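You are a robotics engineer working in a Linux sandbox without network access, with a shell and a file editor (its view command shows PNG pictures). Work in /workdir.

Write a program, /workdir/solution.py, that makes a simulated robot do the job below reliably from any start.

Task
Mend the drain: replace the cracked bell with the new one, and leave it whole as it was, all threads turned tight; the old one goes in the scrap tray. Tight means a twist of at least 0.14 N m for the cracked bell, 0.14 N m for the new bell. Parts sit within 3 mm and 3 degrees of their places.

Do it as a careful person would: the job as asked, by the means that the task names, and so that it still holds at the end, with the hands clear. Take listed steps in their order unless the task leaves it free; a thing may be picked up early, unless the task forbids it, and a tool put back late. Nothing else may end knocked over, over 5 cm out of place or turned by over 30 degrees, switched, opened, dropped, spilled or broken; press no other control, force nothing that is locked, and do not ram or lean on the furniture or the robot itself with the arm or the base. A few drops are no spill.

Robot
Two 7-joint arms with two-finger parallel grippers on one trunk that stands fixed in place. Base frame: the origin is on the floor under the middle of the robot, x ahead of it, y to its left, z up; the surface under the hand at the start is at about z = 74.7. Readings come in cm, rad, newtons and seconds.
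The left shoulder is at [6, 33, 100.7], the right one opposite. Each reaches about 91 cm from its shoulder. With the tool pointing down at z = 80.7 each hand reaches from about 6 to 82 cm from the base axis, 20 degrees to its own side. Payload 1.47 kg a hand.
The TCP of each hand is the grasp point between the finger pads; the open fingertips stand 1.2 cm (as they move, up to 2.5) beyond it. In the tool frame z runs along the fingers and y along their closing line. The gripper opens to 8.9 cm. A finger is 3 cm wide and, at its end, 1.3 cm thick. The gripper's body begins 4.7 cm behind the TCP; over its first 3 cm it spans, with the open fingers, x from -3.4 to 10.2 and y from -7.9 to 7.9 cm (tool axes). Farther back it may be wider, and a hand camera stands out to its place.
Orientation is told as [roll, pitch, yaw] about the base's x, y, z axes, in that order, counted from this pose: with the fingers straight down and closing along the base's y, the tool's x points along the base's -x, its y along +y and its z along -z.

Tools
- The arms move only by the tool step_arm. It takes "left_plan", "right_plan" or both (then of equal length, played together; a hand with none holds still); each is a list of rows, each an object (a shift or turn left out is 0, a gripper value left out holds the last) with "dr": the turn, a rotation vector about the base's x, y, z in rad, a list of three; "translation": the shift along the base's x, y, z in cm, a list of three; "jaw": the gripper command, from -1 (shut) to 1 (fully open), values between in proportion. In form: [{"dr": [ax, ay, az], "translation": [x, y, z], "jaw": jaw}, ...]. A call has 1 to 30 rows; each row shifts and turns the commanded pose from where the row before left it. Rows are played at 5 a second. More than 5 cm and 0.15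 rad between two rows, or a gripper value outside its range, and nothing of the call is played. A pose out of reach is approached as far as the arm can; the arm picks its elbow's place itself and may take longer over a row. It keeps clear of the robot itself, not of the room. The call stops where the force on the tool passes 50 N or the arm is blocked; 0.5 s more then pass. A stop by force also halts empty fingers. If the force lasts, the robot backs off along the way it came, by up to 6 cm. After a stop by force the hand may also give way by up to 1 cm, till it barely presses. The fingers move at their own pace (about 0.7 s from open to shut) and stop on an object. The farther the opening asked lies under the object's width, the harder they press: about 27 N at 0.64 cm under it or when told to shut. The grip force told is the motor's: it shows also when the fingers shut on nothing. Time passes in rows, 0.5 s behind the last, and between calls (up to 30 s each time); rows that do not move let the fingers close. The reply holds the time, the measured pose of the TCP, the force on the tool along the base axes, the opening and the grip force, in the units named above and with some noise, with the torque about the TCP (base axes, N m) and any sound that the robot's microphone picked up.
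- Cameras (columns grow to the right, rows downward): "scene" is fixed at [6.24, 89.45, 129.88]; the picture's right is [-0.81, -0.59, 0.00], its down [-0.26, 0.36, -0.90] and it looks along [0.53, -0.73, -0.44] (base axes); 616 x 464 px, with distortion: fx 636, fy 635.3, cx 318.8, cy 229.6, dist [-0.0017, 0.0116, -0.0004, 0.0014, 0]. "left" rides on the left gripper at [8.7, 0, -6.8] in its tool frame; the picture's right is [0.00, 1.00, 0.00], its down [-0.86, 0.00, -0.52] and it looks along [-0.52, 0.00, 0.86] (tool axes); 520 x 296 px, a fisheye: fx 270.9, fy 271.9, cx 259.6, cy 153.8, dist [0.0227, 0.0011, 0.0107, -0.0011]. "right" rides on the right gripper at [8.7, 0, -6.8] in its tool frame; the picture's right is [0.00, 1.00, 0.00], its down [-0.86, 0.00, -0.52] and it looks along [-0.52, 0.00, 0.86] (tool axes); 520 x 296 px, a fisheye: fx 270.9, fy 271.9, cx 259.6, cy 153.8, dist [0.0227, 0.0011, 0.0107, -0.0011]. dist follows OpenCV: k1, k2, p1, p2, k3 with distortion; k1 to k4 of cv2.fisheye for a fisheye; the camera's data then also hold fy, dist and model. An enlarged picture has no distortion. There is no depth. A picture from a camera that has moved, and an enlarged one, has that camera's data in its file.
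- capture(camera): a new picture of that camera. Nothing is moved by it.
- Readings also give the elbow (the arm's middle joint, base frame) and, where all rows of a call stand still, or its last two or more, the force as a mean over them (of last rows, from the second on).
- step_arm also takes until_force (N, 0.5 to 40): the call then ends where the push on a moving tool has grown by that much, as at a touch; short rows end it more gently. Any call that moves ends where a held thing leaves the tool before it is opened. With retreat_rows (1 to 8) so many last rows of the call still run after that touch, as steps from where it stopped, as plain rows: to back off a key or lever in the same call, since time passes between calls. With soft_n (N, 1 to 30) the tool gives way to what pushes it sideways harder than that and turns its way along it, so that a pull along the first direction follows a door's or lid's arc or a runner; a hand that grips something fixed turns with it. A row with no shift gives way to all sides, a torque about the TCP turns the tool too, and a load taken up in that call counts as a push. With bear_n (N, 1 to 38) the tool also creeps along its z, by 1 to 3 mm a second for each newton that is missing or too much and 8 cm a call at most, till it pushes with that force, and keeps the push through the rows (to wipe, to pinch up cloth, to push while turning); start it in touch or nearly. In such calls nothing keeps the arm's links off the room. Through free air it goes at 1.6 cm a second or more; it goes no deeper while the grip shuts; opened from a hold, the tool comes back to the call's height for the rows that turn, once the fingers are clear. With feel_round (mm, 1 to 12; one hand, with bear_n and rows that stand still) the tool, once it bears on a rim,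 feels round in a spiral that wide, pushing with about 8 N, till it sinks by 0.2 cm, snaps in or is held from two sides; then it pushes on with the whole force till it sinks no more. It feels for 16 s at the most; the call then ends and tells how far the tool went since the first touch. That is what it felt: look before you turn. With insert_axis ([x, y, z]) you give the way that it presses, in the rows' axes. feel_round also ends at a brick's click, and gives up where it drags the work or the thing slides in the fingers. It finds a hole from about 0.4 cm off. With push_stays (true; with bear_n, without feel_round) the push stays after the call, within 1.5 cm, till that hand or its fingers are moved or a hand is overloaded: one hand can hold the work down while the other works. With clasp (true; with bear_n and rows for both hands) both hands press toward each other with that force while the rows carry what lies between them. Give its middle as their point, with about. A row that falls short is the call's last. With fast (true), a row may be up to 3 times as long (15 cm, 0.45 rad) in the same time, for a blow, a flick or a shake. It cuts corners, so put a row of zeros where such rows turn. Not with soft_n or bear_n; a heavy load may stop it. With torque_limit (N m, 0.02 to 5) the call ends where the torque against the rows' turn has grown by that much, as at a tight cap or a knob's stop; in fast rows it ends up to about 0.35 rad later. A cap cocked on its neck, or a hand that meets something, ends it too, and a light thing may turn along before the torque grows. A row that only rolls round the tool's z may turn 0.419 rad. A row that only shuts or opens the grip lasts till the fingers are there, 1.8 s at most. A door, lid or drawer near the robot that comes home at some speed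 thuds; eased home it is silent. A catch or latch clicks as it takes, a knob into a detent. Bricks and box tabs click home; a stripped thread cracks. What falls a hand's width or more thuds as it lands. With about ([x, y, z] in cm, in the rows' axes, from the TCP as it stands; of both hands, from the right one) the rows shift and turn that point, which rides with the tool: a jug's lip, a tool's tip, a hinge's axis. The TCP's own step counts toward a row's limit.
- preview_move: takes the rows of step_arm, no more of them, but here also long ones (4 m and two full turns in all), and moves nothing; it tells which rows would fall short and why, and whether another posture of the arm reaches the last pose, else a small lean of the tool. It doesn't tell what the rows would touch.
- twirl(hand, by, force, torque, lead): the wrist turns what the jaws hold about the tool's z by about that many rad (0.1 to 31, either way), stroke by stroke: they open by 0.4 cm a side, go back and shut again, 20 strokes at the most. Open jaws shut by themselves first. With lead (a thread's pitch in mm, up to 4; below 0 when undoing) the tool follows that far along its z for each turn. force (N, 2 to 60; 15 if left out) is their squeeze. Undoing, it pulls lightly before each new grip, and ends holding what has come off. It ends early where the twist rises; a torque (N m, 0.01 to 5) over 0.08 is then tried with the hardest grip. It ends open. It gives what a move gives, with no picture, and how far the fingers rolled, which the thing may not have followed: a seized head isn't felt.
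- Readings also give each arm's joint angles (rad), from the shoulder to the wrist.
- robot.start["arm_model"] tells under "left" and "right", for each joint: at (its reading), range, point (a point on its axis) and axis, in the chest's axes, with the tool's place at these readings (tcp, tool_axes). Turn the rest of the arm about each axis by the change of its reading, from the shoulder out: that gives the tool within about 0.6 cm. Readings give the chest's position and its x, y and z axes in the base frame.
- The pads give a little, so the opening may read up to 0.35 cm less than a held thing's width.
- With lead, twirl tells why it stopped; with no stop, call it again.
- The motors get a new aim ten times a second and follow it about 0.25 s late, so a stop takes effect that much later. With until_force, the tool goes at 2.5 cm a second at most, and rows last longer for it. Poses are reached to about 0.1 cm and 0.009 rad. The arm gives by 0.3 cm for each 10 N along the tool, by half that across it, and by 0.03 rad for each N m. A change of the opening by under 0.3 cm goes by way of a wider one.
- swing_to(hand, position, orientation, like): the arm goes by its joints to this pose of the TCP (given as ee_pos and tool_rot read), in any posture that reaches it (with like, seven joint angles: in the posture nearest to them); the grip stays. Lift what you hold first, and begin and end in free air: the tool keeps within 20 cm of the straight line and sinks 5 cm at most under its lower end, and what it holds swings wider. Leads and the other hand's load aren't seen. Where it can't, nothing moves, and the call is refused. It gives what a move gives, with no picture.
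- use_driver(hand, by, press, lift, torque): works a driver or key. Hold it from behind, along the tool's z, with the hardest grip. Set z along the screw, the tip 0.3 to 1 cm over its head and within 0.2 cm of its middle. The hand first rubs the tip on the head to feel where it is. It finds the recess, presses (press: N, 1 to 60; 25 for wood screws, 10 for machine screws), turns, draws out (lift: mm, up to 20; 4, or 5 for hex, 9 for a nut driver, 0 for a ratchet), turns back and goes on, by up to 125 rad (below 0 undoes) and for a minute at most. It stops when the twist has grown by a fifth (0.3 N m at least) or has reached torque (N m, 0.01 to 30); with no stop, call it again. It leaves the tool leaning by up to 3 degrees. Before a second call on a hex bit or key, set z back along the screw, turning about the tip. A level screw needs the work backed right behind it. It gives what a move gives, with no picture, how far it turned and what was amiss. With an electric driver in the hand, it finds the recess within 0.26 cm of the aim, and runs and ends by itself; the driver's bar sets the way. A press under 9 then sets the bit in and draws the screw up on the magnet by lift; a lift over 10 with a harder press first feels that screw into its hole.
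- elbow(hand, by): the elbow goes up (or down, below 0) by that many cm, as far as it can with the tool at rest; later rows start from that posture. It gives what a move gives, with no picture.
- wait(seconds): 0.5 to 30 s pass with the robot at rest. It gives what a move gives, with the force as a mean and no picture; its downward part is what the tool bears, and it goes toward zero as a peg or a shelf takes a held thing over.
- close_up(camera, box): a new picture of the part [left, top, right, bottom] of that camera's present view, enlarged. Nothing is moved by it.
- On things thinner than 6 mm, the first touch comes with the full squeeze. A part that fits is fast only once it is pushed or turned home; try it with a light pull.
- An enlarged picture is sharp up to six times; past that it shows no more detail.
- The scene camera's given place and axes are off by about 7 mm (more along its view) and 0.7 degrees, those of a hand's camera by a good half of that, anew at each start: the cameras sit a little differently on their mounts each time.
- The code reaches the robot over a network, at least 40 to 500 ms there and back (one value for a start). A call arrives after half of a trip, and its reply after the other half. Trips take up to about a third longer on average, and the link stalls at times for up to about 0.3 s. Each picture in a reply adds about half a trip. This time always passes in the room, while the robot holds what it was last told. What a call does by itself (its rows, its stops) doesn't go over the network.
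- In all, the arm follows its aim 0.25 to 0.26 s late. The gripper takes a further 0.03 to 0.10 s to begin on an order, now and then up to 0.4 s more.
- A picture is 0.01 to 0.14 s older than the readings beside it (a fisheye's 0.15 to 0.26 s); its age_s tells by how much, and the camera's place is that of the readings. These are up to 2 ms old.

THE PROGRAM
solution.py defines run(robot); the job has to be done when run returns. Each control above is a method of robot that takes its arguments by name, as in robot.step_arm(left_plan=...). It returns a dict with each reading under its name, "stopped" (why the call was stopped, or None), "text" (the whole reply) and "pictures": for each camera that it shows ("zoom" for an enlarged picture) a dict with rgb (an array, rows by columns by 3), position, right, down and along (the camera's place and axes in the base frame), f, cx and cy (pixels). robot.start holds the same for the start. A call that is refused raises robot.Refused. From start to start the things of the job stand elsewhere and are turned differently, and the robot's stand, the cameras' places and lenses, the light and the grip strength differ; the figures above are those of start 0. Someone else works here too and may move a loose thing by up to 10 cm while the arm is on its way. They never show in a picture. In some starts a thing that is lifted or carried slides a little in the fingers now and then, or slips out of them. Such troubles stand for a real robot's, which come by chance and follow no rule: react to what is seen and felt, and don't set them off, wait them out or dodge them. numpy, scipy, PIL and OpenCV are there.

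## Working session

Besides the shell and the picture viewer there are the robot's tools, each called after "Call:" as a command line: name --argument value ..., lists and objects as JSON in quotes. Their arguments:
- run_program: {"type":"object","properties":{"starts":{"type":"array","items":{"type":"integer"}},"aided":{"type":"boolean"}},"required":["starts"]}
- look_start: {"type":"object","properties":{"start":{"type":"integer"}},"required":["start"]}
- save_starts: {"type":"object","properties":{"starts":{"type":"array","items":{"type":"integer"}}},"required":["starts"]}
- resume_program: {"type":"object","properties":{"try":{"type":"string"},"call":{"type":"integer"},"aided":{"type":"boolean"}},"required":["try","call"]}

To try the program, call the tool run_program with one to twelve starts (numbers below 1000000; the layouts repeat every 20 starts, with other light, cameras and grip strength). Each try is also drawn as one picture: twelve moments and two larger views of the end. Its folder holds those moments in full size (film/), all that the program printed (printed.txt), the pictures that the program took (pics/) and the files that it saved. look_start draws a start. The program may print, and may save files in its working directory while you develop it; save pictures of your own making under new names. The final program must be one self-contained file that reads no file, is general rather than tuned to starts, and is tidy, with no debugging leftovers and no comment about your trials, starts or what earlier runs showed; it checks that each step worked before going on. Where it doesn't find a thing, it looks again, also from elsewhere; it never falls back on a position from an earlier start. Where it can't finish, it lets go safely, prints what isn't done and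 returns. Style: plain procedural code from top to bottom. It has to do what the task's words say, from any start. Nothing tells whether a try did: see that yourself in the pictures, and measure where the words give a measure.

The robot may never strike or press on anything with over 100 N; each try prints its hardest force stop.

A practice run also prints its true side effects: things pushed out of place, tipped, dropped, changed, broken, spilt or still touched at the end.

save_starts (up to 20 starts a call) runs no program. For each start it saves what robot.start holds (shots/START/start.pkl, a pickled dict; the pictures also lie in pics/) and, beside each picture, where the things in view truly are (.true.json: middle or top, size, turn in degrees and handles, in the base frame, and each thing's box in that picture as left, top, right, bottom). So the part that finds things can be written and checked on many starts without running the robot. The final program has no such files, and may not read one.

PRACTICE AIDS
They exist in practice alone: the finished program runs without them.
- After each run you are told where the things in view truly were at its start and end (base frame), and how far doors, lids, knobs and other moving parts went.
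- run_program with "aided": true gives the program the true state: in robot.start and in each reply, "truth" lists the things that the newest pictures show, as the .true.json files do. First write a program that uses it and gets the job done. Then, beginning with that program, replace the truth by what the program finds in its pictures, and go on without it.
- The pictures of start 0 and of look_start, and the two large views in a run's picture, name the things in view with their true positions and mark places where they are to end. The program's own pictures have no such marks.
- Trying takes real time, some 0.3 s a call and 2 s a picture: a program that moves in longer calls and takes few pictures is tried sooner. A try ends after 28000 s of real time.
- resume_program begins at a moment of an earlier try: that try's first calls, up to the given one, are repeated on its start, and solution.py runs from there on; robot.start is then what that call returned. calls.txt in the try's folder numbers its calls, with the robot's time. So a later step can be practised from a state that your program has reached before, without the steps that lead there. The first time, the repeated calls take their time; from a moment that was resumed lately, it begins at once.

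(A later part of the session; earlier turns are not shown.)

```bash
cd /workdir && grep -A34 'DROP fit_new_bell' runs/017_start16/out.txt | cut -c1-175 | grep -v let_go; echo; grep -A22 'DROP put_back cover \[ 0.1 11.8' runs/017_start17/out.txt | grep -v '#' | cut -c1-170;  grep -B6 -A3 'passe\|50 N' runs/017_start19/out.txt | cut -c1-250
```

```text
DROP fit_new_bell [-1.1 -2.2  7.9]
  #703 r 12  t 1012.1 [44.88, 14.99, 95.4] [0.005, 0.011, 0.03] F [0.4, -0.2, -0.5] Tz 0.01 w 0.0 
< carry False
  #704 r 1  t 1013.2 [44.88, 14.99, 95.4] [0.005, 0.011, 0.03] F [1.2, 0.9, 0.0] Tz -0.03 w 3.36 
  #705 r 4  t 1014.6 [44.86, 14.91, 102.41] [0.005, 0.011, 0.03] F [1.0, 0.3, -0.8] Tz 0.02 w 3.36 
> find new bell
 at call 705
  #706 r 2  t 1015.7 [39.72, 14.95, 100.76] [-0.003, -0.003, 0.0] F [-0.1, 0.4, 0.0] Tz 0.03 w 3.36 
 pic 153 right call 708
  #709 r 4  t 1018.4 [36.11, 5.85, 103.2] [0.002, 0.0, 0.0] F [-0.4, 0.6, -0.1] Tz 0.02 w 3.36 
 pic 154 right call 711
 search new bell 2 v spread [22.0, 26.0, 0.5] sway 0.00 -> [34.28 35.7  74.32] tilt 0.0 score 0.60 err [-11.02  21.8   -6.58] ttilt 142 tyaw -149.0
 search new bell 2 v spread [1.0, 1.0, 1.0] sway 0.00 -> [45.89 13.91 80.44] tilt 0.0 score 0.30 err [ 0.59  0.01 -0.46] ttilt 142 tyaw -149.0
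 search new bell 2 v spread [10, 10, 6] sway 3.14 -> [46.49 13.04 85.36] tilt 140.7 score 0.86 err [-0.05  0.02  0.2 ] ttilt 142 tyaw -149.0
 search new bell 2 v spread [2.5, 2.5, 2.5] sway 3.14 -> [46.49 13.04 85.36] tilt 140.7 score 0.86 err [-0.05  0.02  0.2 ] ttilt 142 tyaw -149.0
 search new bell 2 v spread [24.0, 28.0, 3.5] sway 3.14 -> [45.14 14.24 82.52] tilt 38.2 score 0.74 err [ 1.05 -0.53  1.1 ] ttilt 142 tyaw -149.0
 search new bell 2 v spread [2.5, 2.5, 2.5] sway 3.14 -> [46.49 13.04 85.36] tilt 140.8 score 0.86 err [-0.05  0.02  0.2 ] ttilt 142 tyaw -149.0
 bar 99.0 6
< find ok tilt 141 err 0.2 TRUE [ 0.4 -1.1 -4.3] tilt 142
> grip_body new bell
  #712 r 5  t 1040.3 [45.43, 13.74, 96.95] [0.0, 0.002, -0.616] F [-0.5, 0.1, 0.7] Tz 0.03 w 8.86 
  #713 r 2  t 1042.0 [45.66, 13.59, 92.3] [0.0, 0.002, -0.616] F [-0.3, 0.4, -0.2] Tz 0.01 w 8.86 
 pic 155 right call 715
 search new bell 1 v spread [1.0, 1.0, 1.0] sway 0.25 -> [46.49 13.07 85.25] tilt 141.7 score 0.74 err [-0.03  0.03  0.06] ttilt 142 tyaw -149.0
  #716 r 1  t 1044.9 [45.79, 13.79, 89.37] [0.0, -0.007, -0.616] F [-0.3, -0.4, 0.2] Tz 0.02 w 8.86 
  #717 r 13 {'until_force': 4} t 1047.1 [45.65, 13.8, 87.1] [0.0, -0.007, -0.615] F [0.0, -0.8, 0.7] Tz 0.02 w 8.88 
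  #718 r 1  t 1047.9 [45.57, 13.71, 87.1] [0.0, -0.007, -0.615] F [0.5, 0.1, 0.8] Tz 0.01 w 8.88 
  #719 r 4  t 1049.2 [45.61, 13.73, 94.13] [0.001, -0.007, -0.616] F [0.2, -0.1, -0.5] Tz 0.0 w 8.82 
< grip_body None
> find new bell
 at call 719
  #720 r 1  t 1050.0 [45.8, 13.62, 96.53] [0.0, -0.007, -0.616] F [0.6, -0.3, -0.9] Tz 0.03 w 8.82 
  #721 r 5  t 1051.5 [41.32, 13.16, 100.8] [0.0, -0.002, -0.002] F [0.5, 0.5, -1.8] Tz 0.0 w 8.82 

DROP put_back cover [ 0.1 11.8  5.1]
< carry False
> let_go 
< let_go None
> find cover
 at call 151
 pic 35 left call 154
 pic 36 left call 157
 search cover 2 v spread [22.0, 26.0, 0.5] sway 0.00 -> [51.42  8.86 75.2 ] tilt 0.0 score 0.37 err [  5.22 -18.94  -5.7 ] ttilt 73 tyaw -171.0
 search cover 2 v spread [1.0, 1.0, 1.0] sway 0.00 -> [45.3  14.38 85.7 ] tilt 0.0 score 0.42 err [ -0.9  -13.42   4.8 ] ttilt 73 tyaw -171.0
 search cover 2 v spread [10, 10, 6] sway 1.70 -> [45.87 13.51 84.47] tilt 4.9 score 0.56 err [ -0.43 -14.29   3.56] ttilt 73 tyaw -171.0
 search cover 2 v spread [2.5, 2.5, 2.5] sway 1.70 -> [45.66 13.56 84.71] tilt 2.1 score 0.51 err [ -0.56 -14.2    3.81] ttilt 73 tyaw -171.0
 search cover 2 v spread [24.0, 28.0, 3.5] sway 1.70 -> [49.4   6.71 77.8 ] tilt 95.0 score 0.57 err [  2.88 -19.94  -4.41] ttilt 73 tyaw -171.0
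 search cover 2 v spread [2.5, 2.5, 2.5] sway 1.70 -> [49.67  6.37 77.42] tilt 94.9 score 0.56 err [  3.15 -20.28  -4.78] ttilt 73 tyaw -171.0
 pic 37 left call 162
> grip_handle cover
  #169 l 3  t 301.9 [49.08, 33.1, 96.58] [0.002, 0.007, 0.002] F [-0.3, -0.2, 0.5] Tz -0.04 w 4.57 
  #170 l 5  t 303.8 [48.98, 32.92, 83.21] [-0.004, -0.002, 0.0] F [-0.1, -0.5, -0.7] Tz 0.02 w 4.57 
 pic 39 left call 172
 search cover 1 v spread [1.0, 1.0, 1.0] sway 0.00 -> [48.97 33.03 74.69] tilt 0.0 score 0.82 err [-0.03  0.03 -0.01] ttilt 0 tyaw -90.0
 yaw 0.4
  #173 l 2  t 308.4 [48.78, 33.05, 79.48] [-0.003, -0.003, 0.002] F [-0.9, -0.3, -0.3] Tz -0.02 w 4.57 ['stops so far: 1, the hardest at 50 N', 'stopped in row 2 (left hand): the force on the tool passed its limit at 50 N (the readings are from after
< grip_handle None
> find cover
 at call 173
  #174 l 6  t 310.6 [48.85, 32.93, 96.63] [-0.003, -0.007, 0.002] F [0.2, -0.4, -0.3] Tz 0.03 w 4.57 ['stops so far: 1, the hardest at 50 N']
  #175 l 3  t 312.0 [44.09, 33.16, 100.53] [-0.004, 0.005, 0.002] F [0.0, 0.4, -0.6] Tz -0.02 w 4.57 ['stops so far: 1, the hardest at 50 N']
 pic 40 left call 177
  #178 l 4  t 315.9 [39.99, 41.96, 103.42] [0.0, -0.003, -0.002] F [-0.5, -0.6, -0.7] Tz -0.01 w 4.57 ['stops so far: 1, the hardest at 50 N']
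 pic 41 left call 180
 search cover 2 v spread [22.0, 26.0, 0.5] sway 0.00 -> [51.95 38.4  74.65] tilt 0.0 score 0.94 err [ 0.05  0.   -0.05] ttilt 0 tyaw -89.0
 search cover 2 v spread [1.0, 1.0, 1.0] sway 0.00 -> [39.51  8.68 86.36] tilt 0.0 score 0.28 err [-12.39 -29.72  11.66] ttilt 0 tyaw -89.0
 search cover 2 v spread [10, 10, 6] sway 1.70 -> [42.83  6.93 81.44] tilt 92.4 score 0.57 err [ -9.14 -30.27   5.49] ttilt 0 tyaw -89.0
 search cover 2 v spread [2.5, 2.5, 2.5] sway 1.70 -> [42.93  6.06 81.3 ] tilt 90.0 score 0.59 err [ -9.2  -31.16   5.4 ] ttilt 0 tyaw -89.0
 search cover 2 v spread [24.0, 28.0, 3.5] sway 1.70 -> [51.94 38.4  74.67] tilt 0.3 score 0.94 err [ 0.05 -0.   -0.03] ttilt 0 tyaw -89.0
 search cover 2 v spread [2.5, 2.5, 2.5] sway 1.70 -> [51.94 38.4  74.67] tilt 0.3 score 0.94 err [ 0.05 -0.   -0.03] ttilt 0 tyaw -89.0
< find ok tilt 0 err 0.1 TRUE [ 11.9  28.4 -11.7] tilt 0
> grip_handle cover
  #181 l 5  t 333.9 [51.91, 38.32, 96.7] [0.002, 0.0, 0.0] F [-0.3, -1.1, 1.1] Tz 0.0 w 4.57 ['stops so far: 1, the hardest at 50 N']
  #182 l 5  t 335.9 [52.1, 38.3, 83.3] [0.0, -0.001, 0.0] F [0.3, -0.4, -0.7] Tz -0.01 w 4.57 ['stops so far: 1, the hardest at 50 N']
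 pic 42 left call 184
 search cover 1 v spread [1.0, 1.0, 1.0] sway 0.00 -> [51.9  38.41 74.69] tilt 0.0 score 0.84 err [-0.    0.01 -0.01] ttilt 0 tyaw -89.0
 yaw 0.8
  #185 l 2  t 340.1 [51.76, 38.5, 78.86] [0.0, 0.0, 0.0] F [-0.4, -0.2, 0.2] Tz -0.02 w 4.57 ['stops so far: 1, the hardest at 50 N']
 pic 43 left call 187
 search cover 1 v spread [1.0, 1.0, 1.0] sway 0.00 -> [51.89 38.45 74.72] tilt 0.0 score 0.77 err [-0.01  0.05  0.02] ttilt 0 tyaw -89.0
 yaw 0.6
  #188 l 1  t 344.1 [51.95, 38.51, 78.59] [0.0, -0.001, 0.0] F [0.5, 0.1, 0.0] Tz 0.01 w 4.57 ['stops so far: 1, the hardest at 50 N']
  #189 l 7 {'until_force': 3} t 346.1 [51.91, 38.54, 77.43] [0.0, -0.001, 0.0] F [-0.6, 0.6, 0.3] Tz 0.0 w 4.57 ['stops so far: 1, the hardest at 50 N']
  #190 l 1  t 347.2 [51.81, 38.45, 77.65] [0.0, -0.003, 0.0] F [0.2, -0.6, -0.5] Tz -0.01 w 4.57 ['stops so far: 1, the hardest at 50 N']
  #191 l 1  t 348.5 [51.82, 38.46, 77.65] [0.0, -0.002, 0.0] F [0.5, -0.1, -0.1] Tz -0.01 w 2.42 ['stops so far: 1, the hardest at 50 N']
< grip_handle ok
> carry 
  #192 l 8  t 351.1 [51.83, 38.55, 92.62] [0.002, -0.002, 0.0] F [0.7, -0.4, -0.6] Tz 0.0 w 2.42 ['stops so far: 1, the hardest at 50 N']
 pic 44 left call 194
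 search cover 1 v spread [0.9, 0.9, 0.9] sway 0.15 -> [52.   38.59 89.66] tilt 0.4 score 0.75 err [-0.01  0.09  0.06] ttilt 0 tyaw -89.0
 yaw 0.5
 hold True [-0.15  0.06  2.95] [ 0.01  0.   -1.  ] 0.5
DROP put_back cover [ 7.2 17.5  5. ]
  #195 l 8  t 357.4 [45.48, 23.09, 92.53] [0.003, 0.0, -0.009] F [-1.0, 0.1, -0.7] Tz 0.02 w 0.02 ['heard: thud', 'stops so far: 1, the hardest at 50 N']
< carry False
> let_go 
  #196 l 1  t 358.9 [45.48, 23.1, 92.53] [0.003, 0.0, -0.009] F [-0.2, 0.1, -0.2] Tz 0.02 w 4.56 ['stops so far: 1, the hardest at 50 N']
  #197 l 4  t 360.7 [45.4, 23.11, 99.61] [0.002, 0.0, -0.009] F [0.3, -0.3, 0.4] Tz -0.02 w 4.56 ['stops so far: 1, the hardest at 50 N']
< let_go None
> find cover
 at call 197
  #198 l 2  t 361.9 [40.52, 23.08, 100.41] [-0.002, 0.004, -0.002] F [-0.6, -0.6, 0.5] Tz -0.02 w 4.56 ['stops so far: 1, the hardest at 50 N']
 pic 45 left call 200
  #201 l 4  t 365.7 [36.4, 32.13, 103.38] [0.005, -0.003, -0.002] F [-0.3, -0.1, -0.8] Tz -0.02 w 4.56 ['stops so far: 1, the hardest at 50 N']
 pic 46 left call 203
 search cover 2 v spread [22.0, 26.0, 0.5] sway 0.00 -> [48.13 28.78 74.63] tilt 0.0 score 0.94 err [ 0.03 -0.02 -0.07] ttilt 0 tyaw -90.0
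 search cover 2 v spread [1.0, 1.0, 1.0] sway 0.00 -> [40.47  9.78 85.88] tilt 0.0 score 0.53 err [ -7.63 -19.02  11.18] ttilt 0 tyaw -90.0
 search cover 2 v spread [10, 10, 6] sway 1.70 -> [41.42  9.33 84.86] tilt 10.6 score 0.51 err [ -6.85 -19.32  10.14] ttilt 0 tyaw -90.0
 search cover 2 v spread [2.5, 2.5, 2.5] sway 1.70 -> [39.87  7.43 83.77] tilt 18.0 score 0.51 err [ -8.54 -21.17   9.01] ttilt 0 tyaw -90.0
 search cover 2 v spread [24.0, 28.0, 3.5] sway 1.70 -> [48.12 28.78 74.64] tilt 0.2 score 0.94 err [ 0.03 -0.02 -0.06] ttilt 0 tyaw -90.0
 search cover 2 v spread [2.5, 2.5, 2.5] sway 1.70 -> [48.12 28.78 74.64] tilt 0.2 score 0.94 err [ 0.03 -0.02 -0.06] ttilt 0 tyaw -90.0
< find ok tilt 0 err 0.1 TRUE [  8.1  18.8 -11.7] tilt 0
> grip_handle cover
  #204 l 5  t 382.9 [48.19, 28.88, 96.71] [-0.002, 0.002, 0.0] F [-0.6, 0.2, 0.3] Tz -0.02 w 4.56 ['stops so far: 1, the hardest at 50 N']
  #205 l 5  t 384.9 [48.04, 28.58, 83.41] [-0.002, 0.0, -0.002] F [-0.8, -0.7, 0.1] Tz 0.0 w 4.56 ['stops so far: 1, the hardest at 50 N']
 pic 47 left call 207
 search cover 1 v spread [1.0, 1.0, 1.0] sway 0.00 -> [48.09 28.83 74.72] tilt 0.0 score 0.83 err [-0.01  0.03  0.02] ttilt 0 tyaw -90.0
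 yaw -0.4
  #208 l 2  t 389.1 [48.15, 28.77, 78.71] [-0.002, 0.0, -0.002] F [0.0, 0.1, -0.3] Tz 0.0 w 4.56 ['stops so far: 1, the hardest at 50 N']
 pic 48 left call 210
 search cover 1 v spread [1.0, 1.0, 1.0] sway 0.00 -> [48.1  28.84 74.71] tilt 0.0 score 0.77 err [0.   0.04 0.01] ttilt 0 tyaw -90.0
 yaw -0.4
  #211 l 1  t 392.9 [48.0, 28.9, 78.61] [-0.002, -0.002, 0.0] F [-0.7, -0.1, -0.1] Tz -0.04 w 4.56 ['stops so far: 1, the hardest at 50 N']
  #212 l 7 {'until_force': 3} t 394.9 [48.05, 28.75, 77.43] [-0.002, -0.002, -0.002] F [-0.5, 0.5, 0.6] Tz 0.03 w 4.61 ['stops so far: 1, the hardest at 50 N']
  #213 l 1  t 396.0 [48.01, 28.85, 77.65] [-0.002, -0.004, 0.0] F [0.2, -0.1, 0.1] Tz 0.01 w 4.54 ['stops so far: 1, the hardest at 50 N']
  #214 l 1  t 397.5 [47.97, 28.85, 77.65] [0.003, 0.0, -0.002] F [0.8, 0.6, 0.4] Tz -0.01 w 2.4 ['stops so far: 1, the hardest at 50 N']
< grip_handle ok
> carry 
  #215 l 8  t 400.1 [48.05, 28.86, 92.59] [0.005, 0.002, -0.002] F [0.2, 1.1, -1.0] Tz -0.03 w 2.4 ['stops so far: 1, the hardest at 50 N']
 pic 49 left call 217
 search cover 1 v spread [0.9, 0.9, 0.9] sway 0.15 -> [48.19 28.88 89.61] tilt 0.7 score 0.77 err [-0.02 -0.01  0.01] ttilt 0 tyaw -90.0
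 yaw -0.4
 hold True [-0.15  0.02  2.93] [ 0.01  0.01 -1.  ] -0.3
  #218 l 9  t 405.4 [39.97, 10.07, 92.42] [0.002, 0.01, 0.002] F [0.2, -0.5, -0.5] Tz 0.02 w 2.4 ['stops so far: 1, the hardest at 50 N']
< carry True
> lower 
 pic 50 left call 220
 search cover 1 v spread [0.9, 0.9, 0.9] sway 0.15 -> [40.04 10.1  89.49] tilt 0.1 score 0.73 err [ 0.04  0.   -0.01] ttilt 1 tyaw -90.0
 yaw -0.6
 hold True [-0.12  0.05  2.91] [ 0.01  0.   -1.  ] -0.6
  #221 l 4 {'until_force': 4} t 409.9 [40.01, 9.99, 90.86] [0.002, 0.01, 0.009] F [0.0, -0.2, -0.8] Tz 0.02 w 2.4 ['stops so far: 1, the hardest at 50 N']
 pic 51 left call 223
 search cover 1 v spread [0.9, 0.9, 0.9] sway 0.15 -> [40.09  9.99 87.94] tilt 0.1 score 0.69 err [-0.01 -0.01  0.04] ttilt 1 tyaw -90.0
 yaw 0.0
 hold True [-0.12  0.    2.94] [ 0.01  0.   -1.  ] -0.5
  #224 l 2 {'until_force': 4} t 414.0 [39.88, 9.98, 90.31] [0.009, 0.014, 0.01] F [0.4, 0.0, -1.3] Tz 0.0 w 2.4 ['stops so far: 1, the hardest at 50 N']
  #225 l 10 {'until_force': 3} t 415.8 [39.87, 9.89, 89.65] [0.005, 0.012, 0.009] F [-0.4, 0.9, 0.0] Tz -0.03 w 2.4 ['stops so far: 1, the hardest at 50 N']
< lower 0.03
  #226 l 1  t 417.4 [39.82, 10.0, 89.66] [0.005, 0.012, 0.009] F [-0.9, 0.2, 0.1] Tz -0.02 w 4.55 ['stops so far: 1, the hardest at 50 N']
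  #227 l 6 {'until_force': 3} t 418.9 [39.88, 9.99, 89.46] [0.005, 0.012, 0.009] F [1.6, -0.9, 1.0] Tz 0.03 w 4.55 ['stops so far: 1, the hardest at 50 N']
  #228 l 4  t 420.6 [39.95, 10.04, 96.42] [0.005, 0.012, 0.009] F [0.4, 0.3, 0.2] Tz -0.02 w 4.55 ['stops so far: 1, the hardest at 50 N']
 pic 52 left call 230
 search cover 1 v spread [0.6, 0.6, 0.6] sway 0.00 -> [39.87  9.97 86.81] tilt 0.0 score 0.70 err [-0.13 -0.03  0.11] ttilt 0 tyaw -90.0
 yaw 0.2
< put_back True
> set_aside cover
> find cover
 at call 230
  #231 l 3  t 424.6 [35.0, 9.88, 100.72] [0.001, -0.004, 0.004] F [-0.2, -0.3, 0.8] Tz 0.01 w 4.55 ['stops so far: 1, the hardest at 50 N']
 pic 53 left call 233
 search cover 1 v spread [22.0, 26.0, 0.5] sway 0.00 -> [55.15 17.75 75.61] tilt 0.0 score 0.29 err [ 15.15   7.75 -11.09] ttilt 0 tyaw -90.0
 search cover 1 v spread [1.0, 1.0, 1.0] sway 0.00 -> [39.98  9.98 86.7 ] tilt 0.0 score 0.72 err [-0.02 -0.02 -0.  ] ttilt 0 tyaw -90.0
< find ok tilt 0 err 0.0 TRUE [-0.  -0.   0.3] tilt 0
> grip_handle cover
  #234 l 3  t 429.7 [40.07, 9.99, 96.58] [0.0, 0.002, -0.007] F [0.2, 0.2, -0.1] Tz 0.0 w 4.55 ['stops so far: 1, the hardest at 50 N']
  #235 l 1  t 430.9 [39.86, 10.06, 95.44] [-0.002, 0.0, 0.003] F [-0.8, 0.6, 0.3] Tz 0.0 w 4.55 ['stops so far: 1, the hardest at 50 N']
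 pic 54 left call 237
 search cover 1 v spread [1.0, 1.0, 1.0] sway 0.00 -> [39.9   9.95 86.81] tilt 0.0 score 0.75 err [-0.1  -0.05  0.11] ttilt 0 tyaw -90.0
 yaw 0.2
  #238 l 2  t 434.8 [40.04, 9.97, 90.8] [0.0, 0.0, 0.003] F [0.5, 0.4, 0.0] Tz 0.01 w 4.55 ['stops so far: 1, the hardest at 50 N']
 pic 55 left call 240
 search cover 1 v spread [1.0, 1.0, 1.0] sway 0.00 -> [39.96 10.   86.74] tilt 0.0 score 0.69 err [-0.04 -0.    0.04] ttilt 0 tyaw -90.0
 yaw 0.0
  #241 l 1  t 438.6 [39.94, 10.03, 90.49] [0.0, 0.0, 0.003] F [-0.1, -1.1, 0.7] Tz -0.01 w 4.55 ['stops so far: 1, the hardest at 50 N']
  #242 l 7 {'until_force': 3} t 440.6 [40.01, 10.03, 89.44] [0.0, 0.0, 0.003] F [0.3, 0.0, 0.6] Tz 0.0 w 4.55 ['stops so far: 1, the hardest at 50 N']
  #243 l 1  t 441.7 [39.99, 10.07, 89.66] [-0.002, -0.002, 0.003] F [0.1, 0.4, 0.1] Tz 0.0 w 4.55 ['stops so far: 1, the hardest at 50 N']
  #244 l 1  t 443.2 [40.02, 10.05, 89.68] [0.003, 0.002, 0.002] F [0.2, 0.5, -1.1] Tz 0.03 w 2.42 ['stops so far: 1, the hardest at 50 N']
< grip_handle ok
> carry 
  #245 l 2  t 444.6 [40.15, 10.15, 92.57] [0.005, 0.002, 0.002] F [0.5, 0.1, -1.0] Tz 0.03 w 2.42 ['stops so far: 1, the hardest at 50 N']
 pic 56 left call 247
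 search cover 1 v spread [0.9, 0.9, 0.9] sway 0.15 -> [40.11 10.15 89.59] tilt 0.7 score 0.77 err [-0.    0.05 -0.01] ttilt 0 tyaw -90.0
 yaw -0.1
 hold True [ 0.02 -0.    2.94] [ 0.01  0.   -1.  ] -0.2
  #248 l 10  t 450.6 [49.07, 33.02, 92.54] [-0.002, 0.019, 0.0] F [-0.2, -0.4, -0.6] Tz 0.03 w 2.42 ['stops so far: 1, the hardest at 50 N']
< carry True
> lower 
< truncated lines 188-1287 >
...ld True [0.  0.  4.2] [-0. -0. -1.] 0.0
  #896 r 26  t 1706.9 [33.64, -12.81, 93.78] [-0.002, 0.003, 0.004] F [0.3, -0.3, 0.2] Tz 0.03 w 7.29 ['stops so far: 1, the hardest at 50 N']
< carry True
> lower 
  #897 r 6  t 1709.0 [33.61, -13.02, 82.78] [0.0, -0.002, 0.002] F [0.3, 0.4, -1.1] Tz 0.0 w 7.29 ['stops so far: 1, the hardest at 50 N']
 pic 192 right call 899
 hold True [0.  0.  4.2] [-0. -0. -1.] 0.0
  #900 r 6 {'until_force': 4} t 1713.2 [33.52, -12.96, 80.06] [0.0, -0.002, 0.002] F [-0.2, 0.6, -0.3] Tz 0.0 w 7.29 ['stops so far: 1, the hardest at 50 N']
 pic 193 right call 902
 hold True [0.  0.  4.2] [-0. -0. -1.] 0.0
  #903 r 1 {'until_force': 4} t 1716.5 [33.59, -13.05, 79.53] [-0.004, 0.005, -0.007] F [0.3, 0.1, -0.8] Tz 0.01 w 7.29 ['stops so far: 1, the hardest at 50 N']
  #904 r 1 {'until_force': 4} t 1717.5 [33.54, -13.0, 79.58] [0.0, -0.004, 0.003] F [0.3, -0.3, -0.1] Tz 0.02 w 7.29 ['stops so far: 1, the hardest at 50 N']
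  #905 r 10 {'until_force': 3} t 1719.7 [33.54, -12.84, 78.41] [0.002, -0.004, 0.002] F [0.2, 0.0, 0.6] Tz 0.02 w 7.29 ['stops so far: 1, the hardest at 50 N']
< lower -0.47
> let_go 
  #906 r 1  t 1720.9 [33.53, -12.84, 78.41] [0.002, -0.002, 0.002] F [0.2, -0.3, 0.2] Tz 0.0 w 8.88 ['stops so far: 1, the hardest at 50 N']
  #907 r 4  t 1722.7 [33.54, -13.01, 85.44] [0.002, -0.004, 0.002] F [0.1, 0.4, -1.0] Tz -0.03 w 8.88 ['stops so far: 1, the hardest at 50 N']
< let_go None
> find new bell
 at call 907
  #908 r 4  t 1724.3 [33.59, -12.91, 96.6] [0.002, -0.004, 0.003] F [0.9, -0.1, 1.1] Tz 0.01 w 8.88 ['stops so far: 1, the hardest at 50 N']
  #909 r 3  t 1725.8 [28.45, -12.87, 100.56] [0.002, 0.0, 0.002] F [-0.2, -0.2, 1.1] Tz 0.0 w 8.88 ['stops so far: 1, the hardest at 50 N']
 pic 194 right call 911
 search new bell 1 v spread [22.0, 26.0, 0.5] sway 0.00 -> [ 33.8  -13.    75.28] tilt 0.0 score 0.67 err [ 0.4  -0.1   0.58] ttilt 180 tyaw -50.0
 search new bell 1 v spread [1.0, 1.0, 1.0] sway 0.00 -> [41.14  8.88 79.59] tilt 0.0 score 0.24 err [ 7.74 21.78  4.89] ttilt 180 tyaw -50.0
 bar 82.5 12
  #912 r 4  t 1732.7 [24.58, -21.83, 103.61] [0.002, 0.002, 0.002] F [0.5, -0.4, 0.2] Tz 0.05 w 8.88 ['stops so far: 1, the hardest at 50 N']
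 pic 195 right call 914
 search new bell 2 v spread [22.0, 26.0, 0.5] sway 0.00 -> [ 33.99 -12.74  75.17] tilt 0.0 score 0.59 err [0.59 0.16 0.47] ttilt 180 tyaw -50.0
 search new bell 2 v spread [1.0, 1.0, 1.0] sway 0.00 -> [40.85 12.39 78.64] tilt 0.0 score 0.25 err [ 7.45 25.29  3.94] ttilt 180 tyaw -50.0
--
 search new bell 2 v spread [2.5, 2.5, 2.5] sway 3.14 -> [42.64 17.15 82.58] tilt 32.9 score 0.63 err [ 9.51 31.32  7.49] ttilt 180 tyaw -50.0
 search new bell 2 v spread [24.0, 28.0, 3.5] sway 3.14 -> [ 33.39 -13.03  76.87] tilt 2.1 score 0.80 err [-0.1  -0.11  2.17] ttilt 180 tyaw -50.0
 search new bell 2 v spread [2.5, 2.5, 2.5] sway 3.14 -> [ 33.38 -13.03  76.88] tilt 2.1 score 0.80 err [-0.1  -0.11  2.17] ttilt 180 tyaw -50.0
 bar 118.5 15
< find ok tilt 177 err 0.5 TRUE [ -6.6 -22.8 -10.4] tilt 180
> grip_body new bell
  #915 r 13  t 1760.8 [33.28, -12.96, 96.56] [0.003, 0.0, -1.766] F [0.5, 1.1, 0.2] Tz -0.01 w 8.88 ['stops so far: 1, the hardest at 50 N']
  #916 r 4  t 1762.5 [33.26, -13.05, 86.61] [0.0, 0.0, -1.756] F [-0.2, -1.1, 0.6] Tz -0.01 w 8.88 ['stops so far: 1, the hardest at 50 N']
 pic 196 right call 918
 search new bell 1 v spread [1.0, 1.0, 1.0] sway 0.25 -> [ 33.43 -12.89  79.57] tilt 179.3 score 0.53 err [ 0.05 -0.01  0.07] ttilt 180 tyaw -50.0
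  #919 r 4  t 1767.8 [33.31, -13.12, 96.47] [0.004, 0.002, -1.756] F [0.1, 0.0, 0.3] Tz -0.02 w 8.88 ['stops so far: 1, the hardest at 50 N']
  #920 r 15  t 1771.7 [33.45, -12.9, 96.39] [0.0, -0.004, 2.529] F [1.0, -0.5, -0.1] Tz -0.02 w 8.88 ['stops so far: 1, the hardest at 50 N']
  #921 r 5  t 1773.7 [33.4, -13.0, 83.28] [0.002, -0.004, 2.532] F [-0.1, 0.2, 0.4] Tz 0.0 w 8.88 ['stops so far: 1, the hardest at 50 N']
  #922 r 13 {'until_force': 4} t 1777.3 [33.43, -12.71, 78.21] [-0.007, 0.0, 2.531] F [0.1, -0.4, -0.3] Tz -0.01 w 8.88 ['stops so far: 1, the hardest at 50 N']
  #923 r 1  t 1779.1 [33.44, -12.68, 78.21] [-0.007, 0.0, 2.531] F [-0.6, -0.1, 0.1] Tz -0.01 w 7.26 ['stops so far: 1, the hardest at 50 N']
< grip_body ok
> carry 
  #924 r 8  t 1781.7 [33.39, -12.8, 93.83] [-0.007, 0.0, 2.531] F [0.9, 0.3, -1.3] Tz -0.01 w 7.26 ['stops so far: 1, the hardest at 50 N']
 pic 197 right call 926
 hold True [0.  0.  4.2] [-0. -0. -1.] 0.0
  #927 r 27  t 1790.1 [33.73, -13.01, 93.71] [0.005, 0.002, -0.005] F [-0.4, 0.3, -0.6] Tz 0.01 w 7.26 ['stops so far: 1, the hardest at 50 N']
< carry True
> lower 
  #928 r 6  t 1792.3 [33.59, -12.98, 83.04] [0.0, -0.001, 0.0] F [0.6, -0.1, 0.9] Tz 0.0 w 7.26 ['stops so far: 1, the hardest at 50 N']
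 pic 198 right call 930
 hold True [0.  0.  4.2] [-0. -0. -1.] 0.0
  #931 r 6 {'until_force': 4} t 1796.6 [33.58, -12.92, 79.92] [-0.002, -0.001, 0.0] F [-0.1, 0.5, -0.8] Tz 0.0 w 7.26 ['stops so far: 1, the hardest at 50 N']
 pic 199 right call 933
 hold True [0.  0.  4.2] [-0. -0. -1.] 0.0
  #934 r 1 {'until_force': 4} t 1800.0 [33.52, -13.04, 79.55] [-0.002, -0.001, 0.002] F [-0.2, -0.4, -0.1] Tz 0.0 w 7.26 ['stops so far: 1, the hardest at 50 N']
  #935 r 1 {'until_force': 4} t 1801.3 [33.56, -12.93, 79.65] [-0.002, -0.001, 0.002] F [-0.6, 0.2, -0.9] Tz -0.01 w 7.26 ['stops so far: 1, the hardest at 50 N']
  #936 r 10 {'until_force': 3} t 1803.6 [33.63, -12.98, 78.2] [-0.002, -0.001, 0.0] F [0.5, -0.1, 0.5] Tz 0.01 w 7.26 ['stops so far: 1, the hardest at 50 N']
< lower -0.68
> let_go 
  #937 r 1  t 1805.0 [33.62, -12.97, 78.2] [-0.002, -0.001, 0.002] F [0.0, -0.4, -0.2] Tz 0.01 w 8.88 ['stops so far: 1, the hardest at 50 N']
  #938 r 4  t 1806.7 [33.6, -12.96, 85.17] [0.0, -0.003, 0.002] F [-0.4, -0.3, 0.4] Tz 0.03 w 8.88 ['stops so far: 1, the hardest at 50 N']
< let_go None
> find new bell
 at call 938
  #939 r 4  t 1808.4 [33.79, -12.94, 96.54] [0.0, -0.003, 0.0] F [0.5, -0.8, -0.8] Tz 0.01 w 8.88 ['stops so far: 1, the hardest at 50 N']
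  #940 r 3  t 1810.0 [28.48, -12.95, 100.56] [0.004, 0.005, 0.002] F [-0.2, -0.4, 0.4] Tz 0.03 w 8.88 ['stops so far: 1, the hardest at 50 N']
 pic 200 right call 942
 search new bell 1 v spread [22.0, 26.0, 0.5] sway 0.00 -> [ 33.92 -13.17  75.29] tilt 0.0 score 0.68 err [ 0.32 -0.17  0.59] ttilt 180 tyaw 165.0
 search new bell 1 v spread [1.0, 1.0, 1.0] sway 0.00 -> [40.96 12.86 78.13] tilt 0.0 score 0.20 err [ 7.36 25.86  3.43] ttilt 180 tyaw 165.0
 bar 81.0 14
  #943 r 4  t 1816.2 [24.55, -21.97, 103.4] [0.0, 0.002, 0.002] F [-0.5, 0.4, -0.6] Tz 0.0 w 8.88 ['stops so far: 1, the hardest at 50 N']
 pic 201 right call 945
 search new bell 2 v spread [22.0, 26.0, 0.5] sway 0.00 -> [ 34.18 -12.89  75.08] tilt 0.0 score 0.59 err [0.58 0.11 0.38] ttilt 180 tyaw 165.0
 search new bell 2 v spread [1.0, 1.0, 1.0] sway 0.00 -> [40.9  12.34 78.67] tilt 0.0 score 0.25 err [ 7.3  25.34  3.97] ttilt 180 tyaw 165.0
--
 search new bell 2 v spread [2.5, 2.5, 2.5] sway 3.14 -> [42.19 17.09 82.66] tilt 33.2 score 0.69 err [ 8.82 31.39  7.57] ttilt 180 tyaw 165.0
 search new bell 2 v spread [24.0, 28.0, 3.5] sway 3.14 -> [ 33.5  -13.2   76.91] tilt 2.1 score 0.80 err [-0.19 -0.18  2.21] ttilt 180 tyaw 165.0
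 search new bell 2 v spread [2.5, 2.5, 2.5] sway 3.14 -> [ 33.5 -13.2  76.9] tilt 2.1 score 0.81 err [-0.19 -0.18  2.2 ] ttilt 180 tyaw 165.0
 bar 118.5 13
< find ok tilt 177 err 0.5 TRUE [ -6.4 -22.9 -10.4] tilt 180
> grip_body new bell
  #946 r 12  t 1846.3 [33.49, -13.25, 96.7] [-0.003, 0.0, -1.672] F [-0.9, 0.2, 0.5] Tz -0.01 w 8.88 ['stops so far: 1, the hardest at 50 N']
  #947 r 4  t 1848.1 [33.33, -13.23, 86.61] [0.002, -0.007, -1.672] F [0.2, -0.3, 0.1] Tz -0.01 w 8.88 ['stops so far: 1, the hardest at 50 N']
 pic 202 right call 949
 search new bell 1 v spread [1.0, 1.0, 1.0] sway 0.25 -> [ 33.48 -13.05  79.57] tilt 178.9 score 0.56 err [-0.07 -0.05  0.07] ttilt 180 tyaw 165.0
  #950 r 4  t 1853.1 [33.44, -13.14, 96.47] [0.007, -0.005, -1.672] F [1.0, 0.5, 0.6] Tz 0.04 w 8.88 ['stops so far: 1, the hardest at 50 N']
  #951 r 11  t 1856.2 [33.55, -13.1, 96.53] [0.002, 0.004, 3.076] F [0.2, -0.6, 0.0] Tz 0.02 w 8.88 ['stops so far: 1, the hardest at 50 N']
  #952 r 5  t 1858.2 [33.49, -13.04, 83.51] [-0.005, -0.004, 3.07] F [0.2, -0.4, -0.6] Tz -0.04 w 8.88 ['stops so far: 1, the hardest at 50 N']
  #953 r 14 {'until_force': 4} t 1862.0 [33.43, -13.04, 78.21] [-0.005, -0.004, 3.07] F [0.2, 0.0, -0.4] Tz -0.03 w 8.88 ['stops so far: 1, the hardest at 50 N']
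  #954 r 1  t 1864.0 [33.45, -13.05, 78.23] [-0.005, -0.004, 3.07] F [0.5, 0.0, 0.6] Tz 0.01 w 7.17 ['stops so far: 1, the hardest at 50 N']
< grip_body ok
> carry 
  #955 r 8  t 1866.5 [33.38, -13.17, 93.66] [-0.005, -0.004, 3.07] F [0.0, -1.3, -0.6] Tz 0.0 w 7.17 ['stops so far: 1, the hardest at 50 N']
 pic 203 right call 957
 hold True [0.  0.  4.2] [-0. -0. -1.] 0.0
  #958 r 23  t 1874.2 [33.71, -12.83, 93.93] [-0.002, 0.005, 0.002] F [1.2, -0.2, 0.1] Tz 0.02 w 7.17 ['stops so far: 1, the hardest at 50 N']
< carry True
> lower 
  #959 r 6  t 1876.4 [33.6, -12.99, 82.91] [0.0, -0.002, -0.002] F [-0.3, -0.3, 0.1] Tz -0.01 w 7.17 ['stops so far: 1, the hardest at 50 N']
 pic 204 right call 961
 hold True [0.  0.  4.2] [-0. -0. -1.] 0.0
  #962 r 6 {'until_force': 4} t 1880.7 [33.57, -13.01, 80.09] [0.0, -0.002, -0.002] F [0.8, -0.6, -1.0] Tz 0.01 w 7.17 ['stops so far: 1, the hardest at 50 N']
 pic 205 right call 964
 hold True [0.  0.  4.2] [-0. -0. -1.] 0.0
  #965 r 2 {'until_force': 4} t 1884.1 [33.47, -12.87, 79.56] [0.0, -0.002, 0.0] F [-0.3, 0.0, -0.5] Tz -0.01 w 7.17 ['stops so far: 1, the hardest at 50 N']
  #966 r 1 {'until_force': 4} t 1885.3 [33.67, -13.0, 79.55] [0.0, -0.002, 0.0] F [0.9, -0.2, -0.1] Tz 0.02 w 7.17 ['stops so far: 1, the hardest at 50 N']
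  #967 r 1 {'until_force': 4} t 1886.4 [33.57, -13.06, 79.65] [-0.003, 0.005, 0.0] F [-0.1, -0.3, -1.0] Tz 0.02 w 7.17 ['stops so far: 1, the hardest at 50 N']
  #968 r 10 {'until_force': 3} t 1888.5 [33.56, -12.96, 78.25] [-0.003, 0.005, 0.0] F [-0.3, 0.2, 0.5] Tz 0.0 w 7.17 ['stops so far: 1, the hardest at 50 N']
< lower -0.63
> let_go 
  #969 r 1  t 1889.8 [33.57, -13.07, 78.24] [-0.003, 0.005, -0.002] F [0.5, -0.1, 0.3] Tz 0.04 w 8.91 ['stops so far: 1, the hardest at 50 N']
  #970 r 4  t 1891.5 [33.56, -13.06, 85.28] [-0.002, 0.004, 0.0] F [0.4, 0.3, -0.6] Tz 0.0 w 8.91 ['stops so far: 1, the hardest at 50 N']
< let_go None
> find new bell
 at call 970
  #971 r 4  t 1893.2 [33.51, -13.1, 96.54] [-0.002, 0.004, 0.0] F [0.4, -0.3, -0.2] Tz 0.02 w 8.91 ['stops so far: 1, the hardest at 50 N']
  #972 r 3  t 1894.9 [28.72, -12.97, 100.42] [0.007, 0.003, 0.0] F [0.2, 0.7, 0.4] Tz 0.01 w 8.91 ['stops so far: 1, the hardest at 50 N']
 pic 206 right call 974
 search new bell 1 v spread [22.0, 26.0, 0.5] sway 0.00 -> [ 33.74 -12.97  75.4 ] tilt 0.0 score 0.64 err [ 0.34 -0.17  0.7 ] ttilt 180 tyaw -11.0
 search new bell 1 v spread [1.0, 1.0, 1.0] sway 0.00 -> [40.03 11.49 79.45] tilt 0.0 score 0.20 err [ 6.63 24.29  4.75] ttilt 180 tyaw -11.0
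 bar 79.5 11
  #975 r 4  t 1900.7 [24.43, -21.81, 103.56] [0.002, -0.002, 0.0] F [0.0, -0.6, -0.2] Tz 0.0 w 8.91 ['stops so far: 1, the hardest at 50 N']
 pic 207 right call 977
 search new bell 2 v spread [22.0, 26.0, 0.5] sway 0.00 -> [ 33.98 -12.73  75.14] tilt 0.0 score 0.60 err [0.58 0.07 0.44] ttilt 180 tyaw -11.0
 search new bell 2 v spread [1.0, 1.0, 1.0] sway 0.00 -> [40.18 11.7  79.23] tilt 0.0 score 0.25 err [ 6.78 24.5   4.53] ttilt 180 tyaw -11.0
--
 search new bell 2 v spread [2.5, 2.5, 2.5] sway 3.14 -> [42.81 14.73 89.15] tilt 156.3 score 0.68 err [ 8.89 26.71  9.86] ttilt 180 tyaw -11.0
 search new bell 2 v spread [24.0, 28.0, 3.5] sway 3.14 -> [ 33.38 -13.02  76.87] tilt 2.2 score 0.78 err [-0.11 -0.19  2.17] ttilt 180 tyaw -11.0
 search new bell 2 v spread [2.5, 2.5, 2.5] sway 3.14 -> [ 33.38 -13.02  76.87] tilt 2.2 score 0.78 err [-0.11 -0.19  2.17] ttilt 180 tyaw -11.0
 bar 117.0 13
< find ok tilt 177 err 0.5 TRUE [ -6.6 -22.7 -10.4] tilt 180
> grip_body new bell
  #978 r 30  t 1929.1 [32.18, -14.03, 97.32] [0.002, -0.002, 2.138] F [-0.2, -1.3, -0.3] Tz 0.01 w 8.91 ['stops so far: 1, the hardest at 50 N']
  #979 r 4  t 1930.8 [33.27, -12.95, 96.49] [0.0, 0.0, 1.583] F [0.0, -0.4, 0.3] Tz 0.02 w 8.91 ['stops so far: 1, the hardest at 50 N']
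  #980 r 4  t 1932.5 [33.42, -13.01, 86.56] [0.002, 0.0, 1.585] F [-0.2, -0.3, 0.1] Tz 0.01 w 8.91 ['stops so far: 1, the hardest at 50 N']
 pic 208 right call 982
 search new bell 1 v spread [1.0, 1.0, 1.0] sway 0.25 -> [ 33.42 -12.97  79.6 ] tilt 179.4 score 0.52 err [ 0.03 -0.2   0.1 ] ttilt 180 tyaw -11.0
  #983 r 2  t 1936.6 [33.28, -13.09, 83.33] [0.004, 0.0, 1.705] F [0.6, 0.2, 0.2] Tz -0.04 w 8.91 ['stops so far: 1, the hardest at 50 N']
  #984 r 13 {'until_force': 4} t 1940.1 [33.4, -12.84, 78.19] [0.002, 0.0, 1.705] F [-0.2, 1.1, -0.4] Tz 0.0 w 8.91 ['stops so far: 1, the hardest at 50 N']
  #985 r 1  t 1941.9 [33.4, -12.82, 78.23] [0.002, 0.0, 1.705] F [-0.1, 0.0, 0.4] Tz -0.03 w 7.28 ['stops so far: 1, the hardest at 50 N']
< grip_body ok
> carry 
  #986 r 8  t 1944.4 [33.53, -12.84, 93.78] [0.0, -0.002, 1.705] F [-1.1, 0.3, 0.5] Tz 0.0 w 7.28 ['stops so far: 1, the hardest at 50 N']
 pic 209 right call 988
 hold True [0.  0.  4.2] [-0. -0. -1.] 0.0
  #989 r 30  t 1953.4 [33.43, -12.95, 93.78] [0.0, 0.0, -0.414] F [0.5, -0.1, -1.4] Tz 0.01 w 7.28 ['stops so far: 1, the hardest at 50 N']
  #990 r 3  t 1954.9 [33.36, -12.91, 93.81] [0.002, 0.0, 0.002] F [0.9, 0.0, -0.9] Tz 0.02 w 7.28 ['stops so far: 1, the hardest at 50 N']
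< carry True
> lower 
  #991 r 6  t 1957.0 [33.67, -12.95, 82.92] [0.002, -0.002, 0.0] F [0.1, 0.6, -0.6] Tz 0.01 w 7.28 ['stops so far: 1, the hardest at 50 N']
 pic 210 right call 993
 hold True [0.  0.  4.2] [-0. -0. -1.] 0.0
  #994 r 6 {'until_force': 4} t 1961.2 [33.46, -12.98, 80.01] [0.002, 0.0, 0.0] F [0.3, -0.1, -0.3] Tz 0.0 w 7.28 ['stops so far: 1, the hardest at 50 N']
 pic 211 right call 996
 hold True [0.  0.  4.2] [-0. -0. -1.] 0.0
  #997 r 1 {'until_force': 4} t 1964.5 [33.62, -12.94, 79.59] [0.0, 0.0, 0.0] F [-0.7, -0.7, -0.6] Tz -0.01 w 7.28 ['stops so far: 1, the hardest at 50 N']
  #998 r 10 {'until_force': 3} t 1966.7 [33.6, -12.85, 78.24] [0.002, 0.0, 0.0] F [0.8, 0.4, 0.1] Tz 0.0 w 7.28 ['stops so far: 1, the hardest at 50 N']
< lower -0.64
> let_go 
  #999 r 1  t 1968.0 [33.59, -12.85, 78.24] [0.002, 0.0, 0.0] F [-0.6, 1.3, 0.2] Tz -0.04 w 8.88 ['stops so far: 1, the hardest at 50 N']
  #1000 r 4  t 1969.6 [33.61, -12.91, 85.28] [0.002, -0.002, -0.002] F [-0.3, 1.0, -0.9] Tz -0.01 w 8.88 ['stops so far: 1, the hardest at 50 N']
< let_go None
< set_aside False
  #1001 l 1  t 1970.7 [31.96, 43.02, 104.48] [0.0, 0.0, 0.004] F [-0.2, 0.3, -0.2] Tz 0.0 w 3.78 ['stops so far: 1, the hardest at 50 N']
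  #1002 r 7  t 1973.0 [33.77, -13.03, 104.38] [0.002, -0.002, -0.002] F [0.1, 0.1, 0.1] Tz 0.02 w 8.88 ['stops so far: 1, the hardest at 50 N']
```

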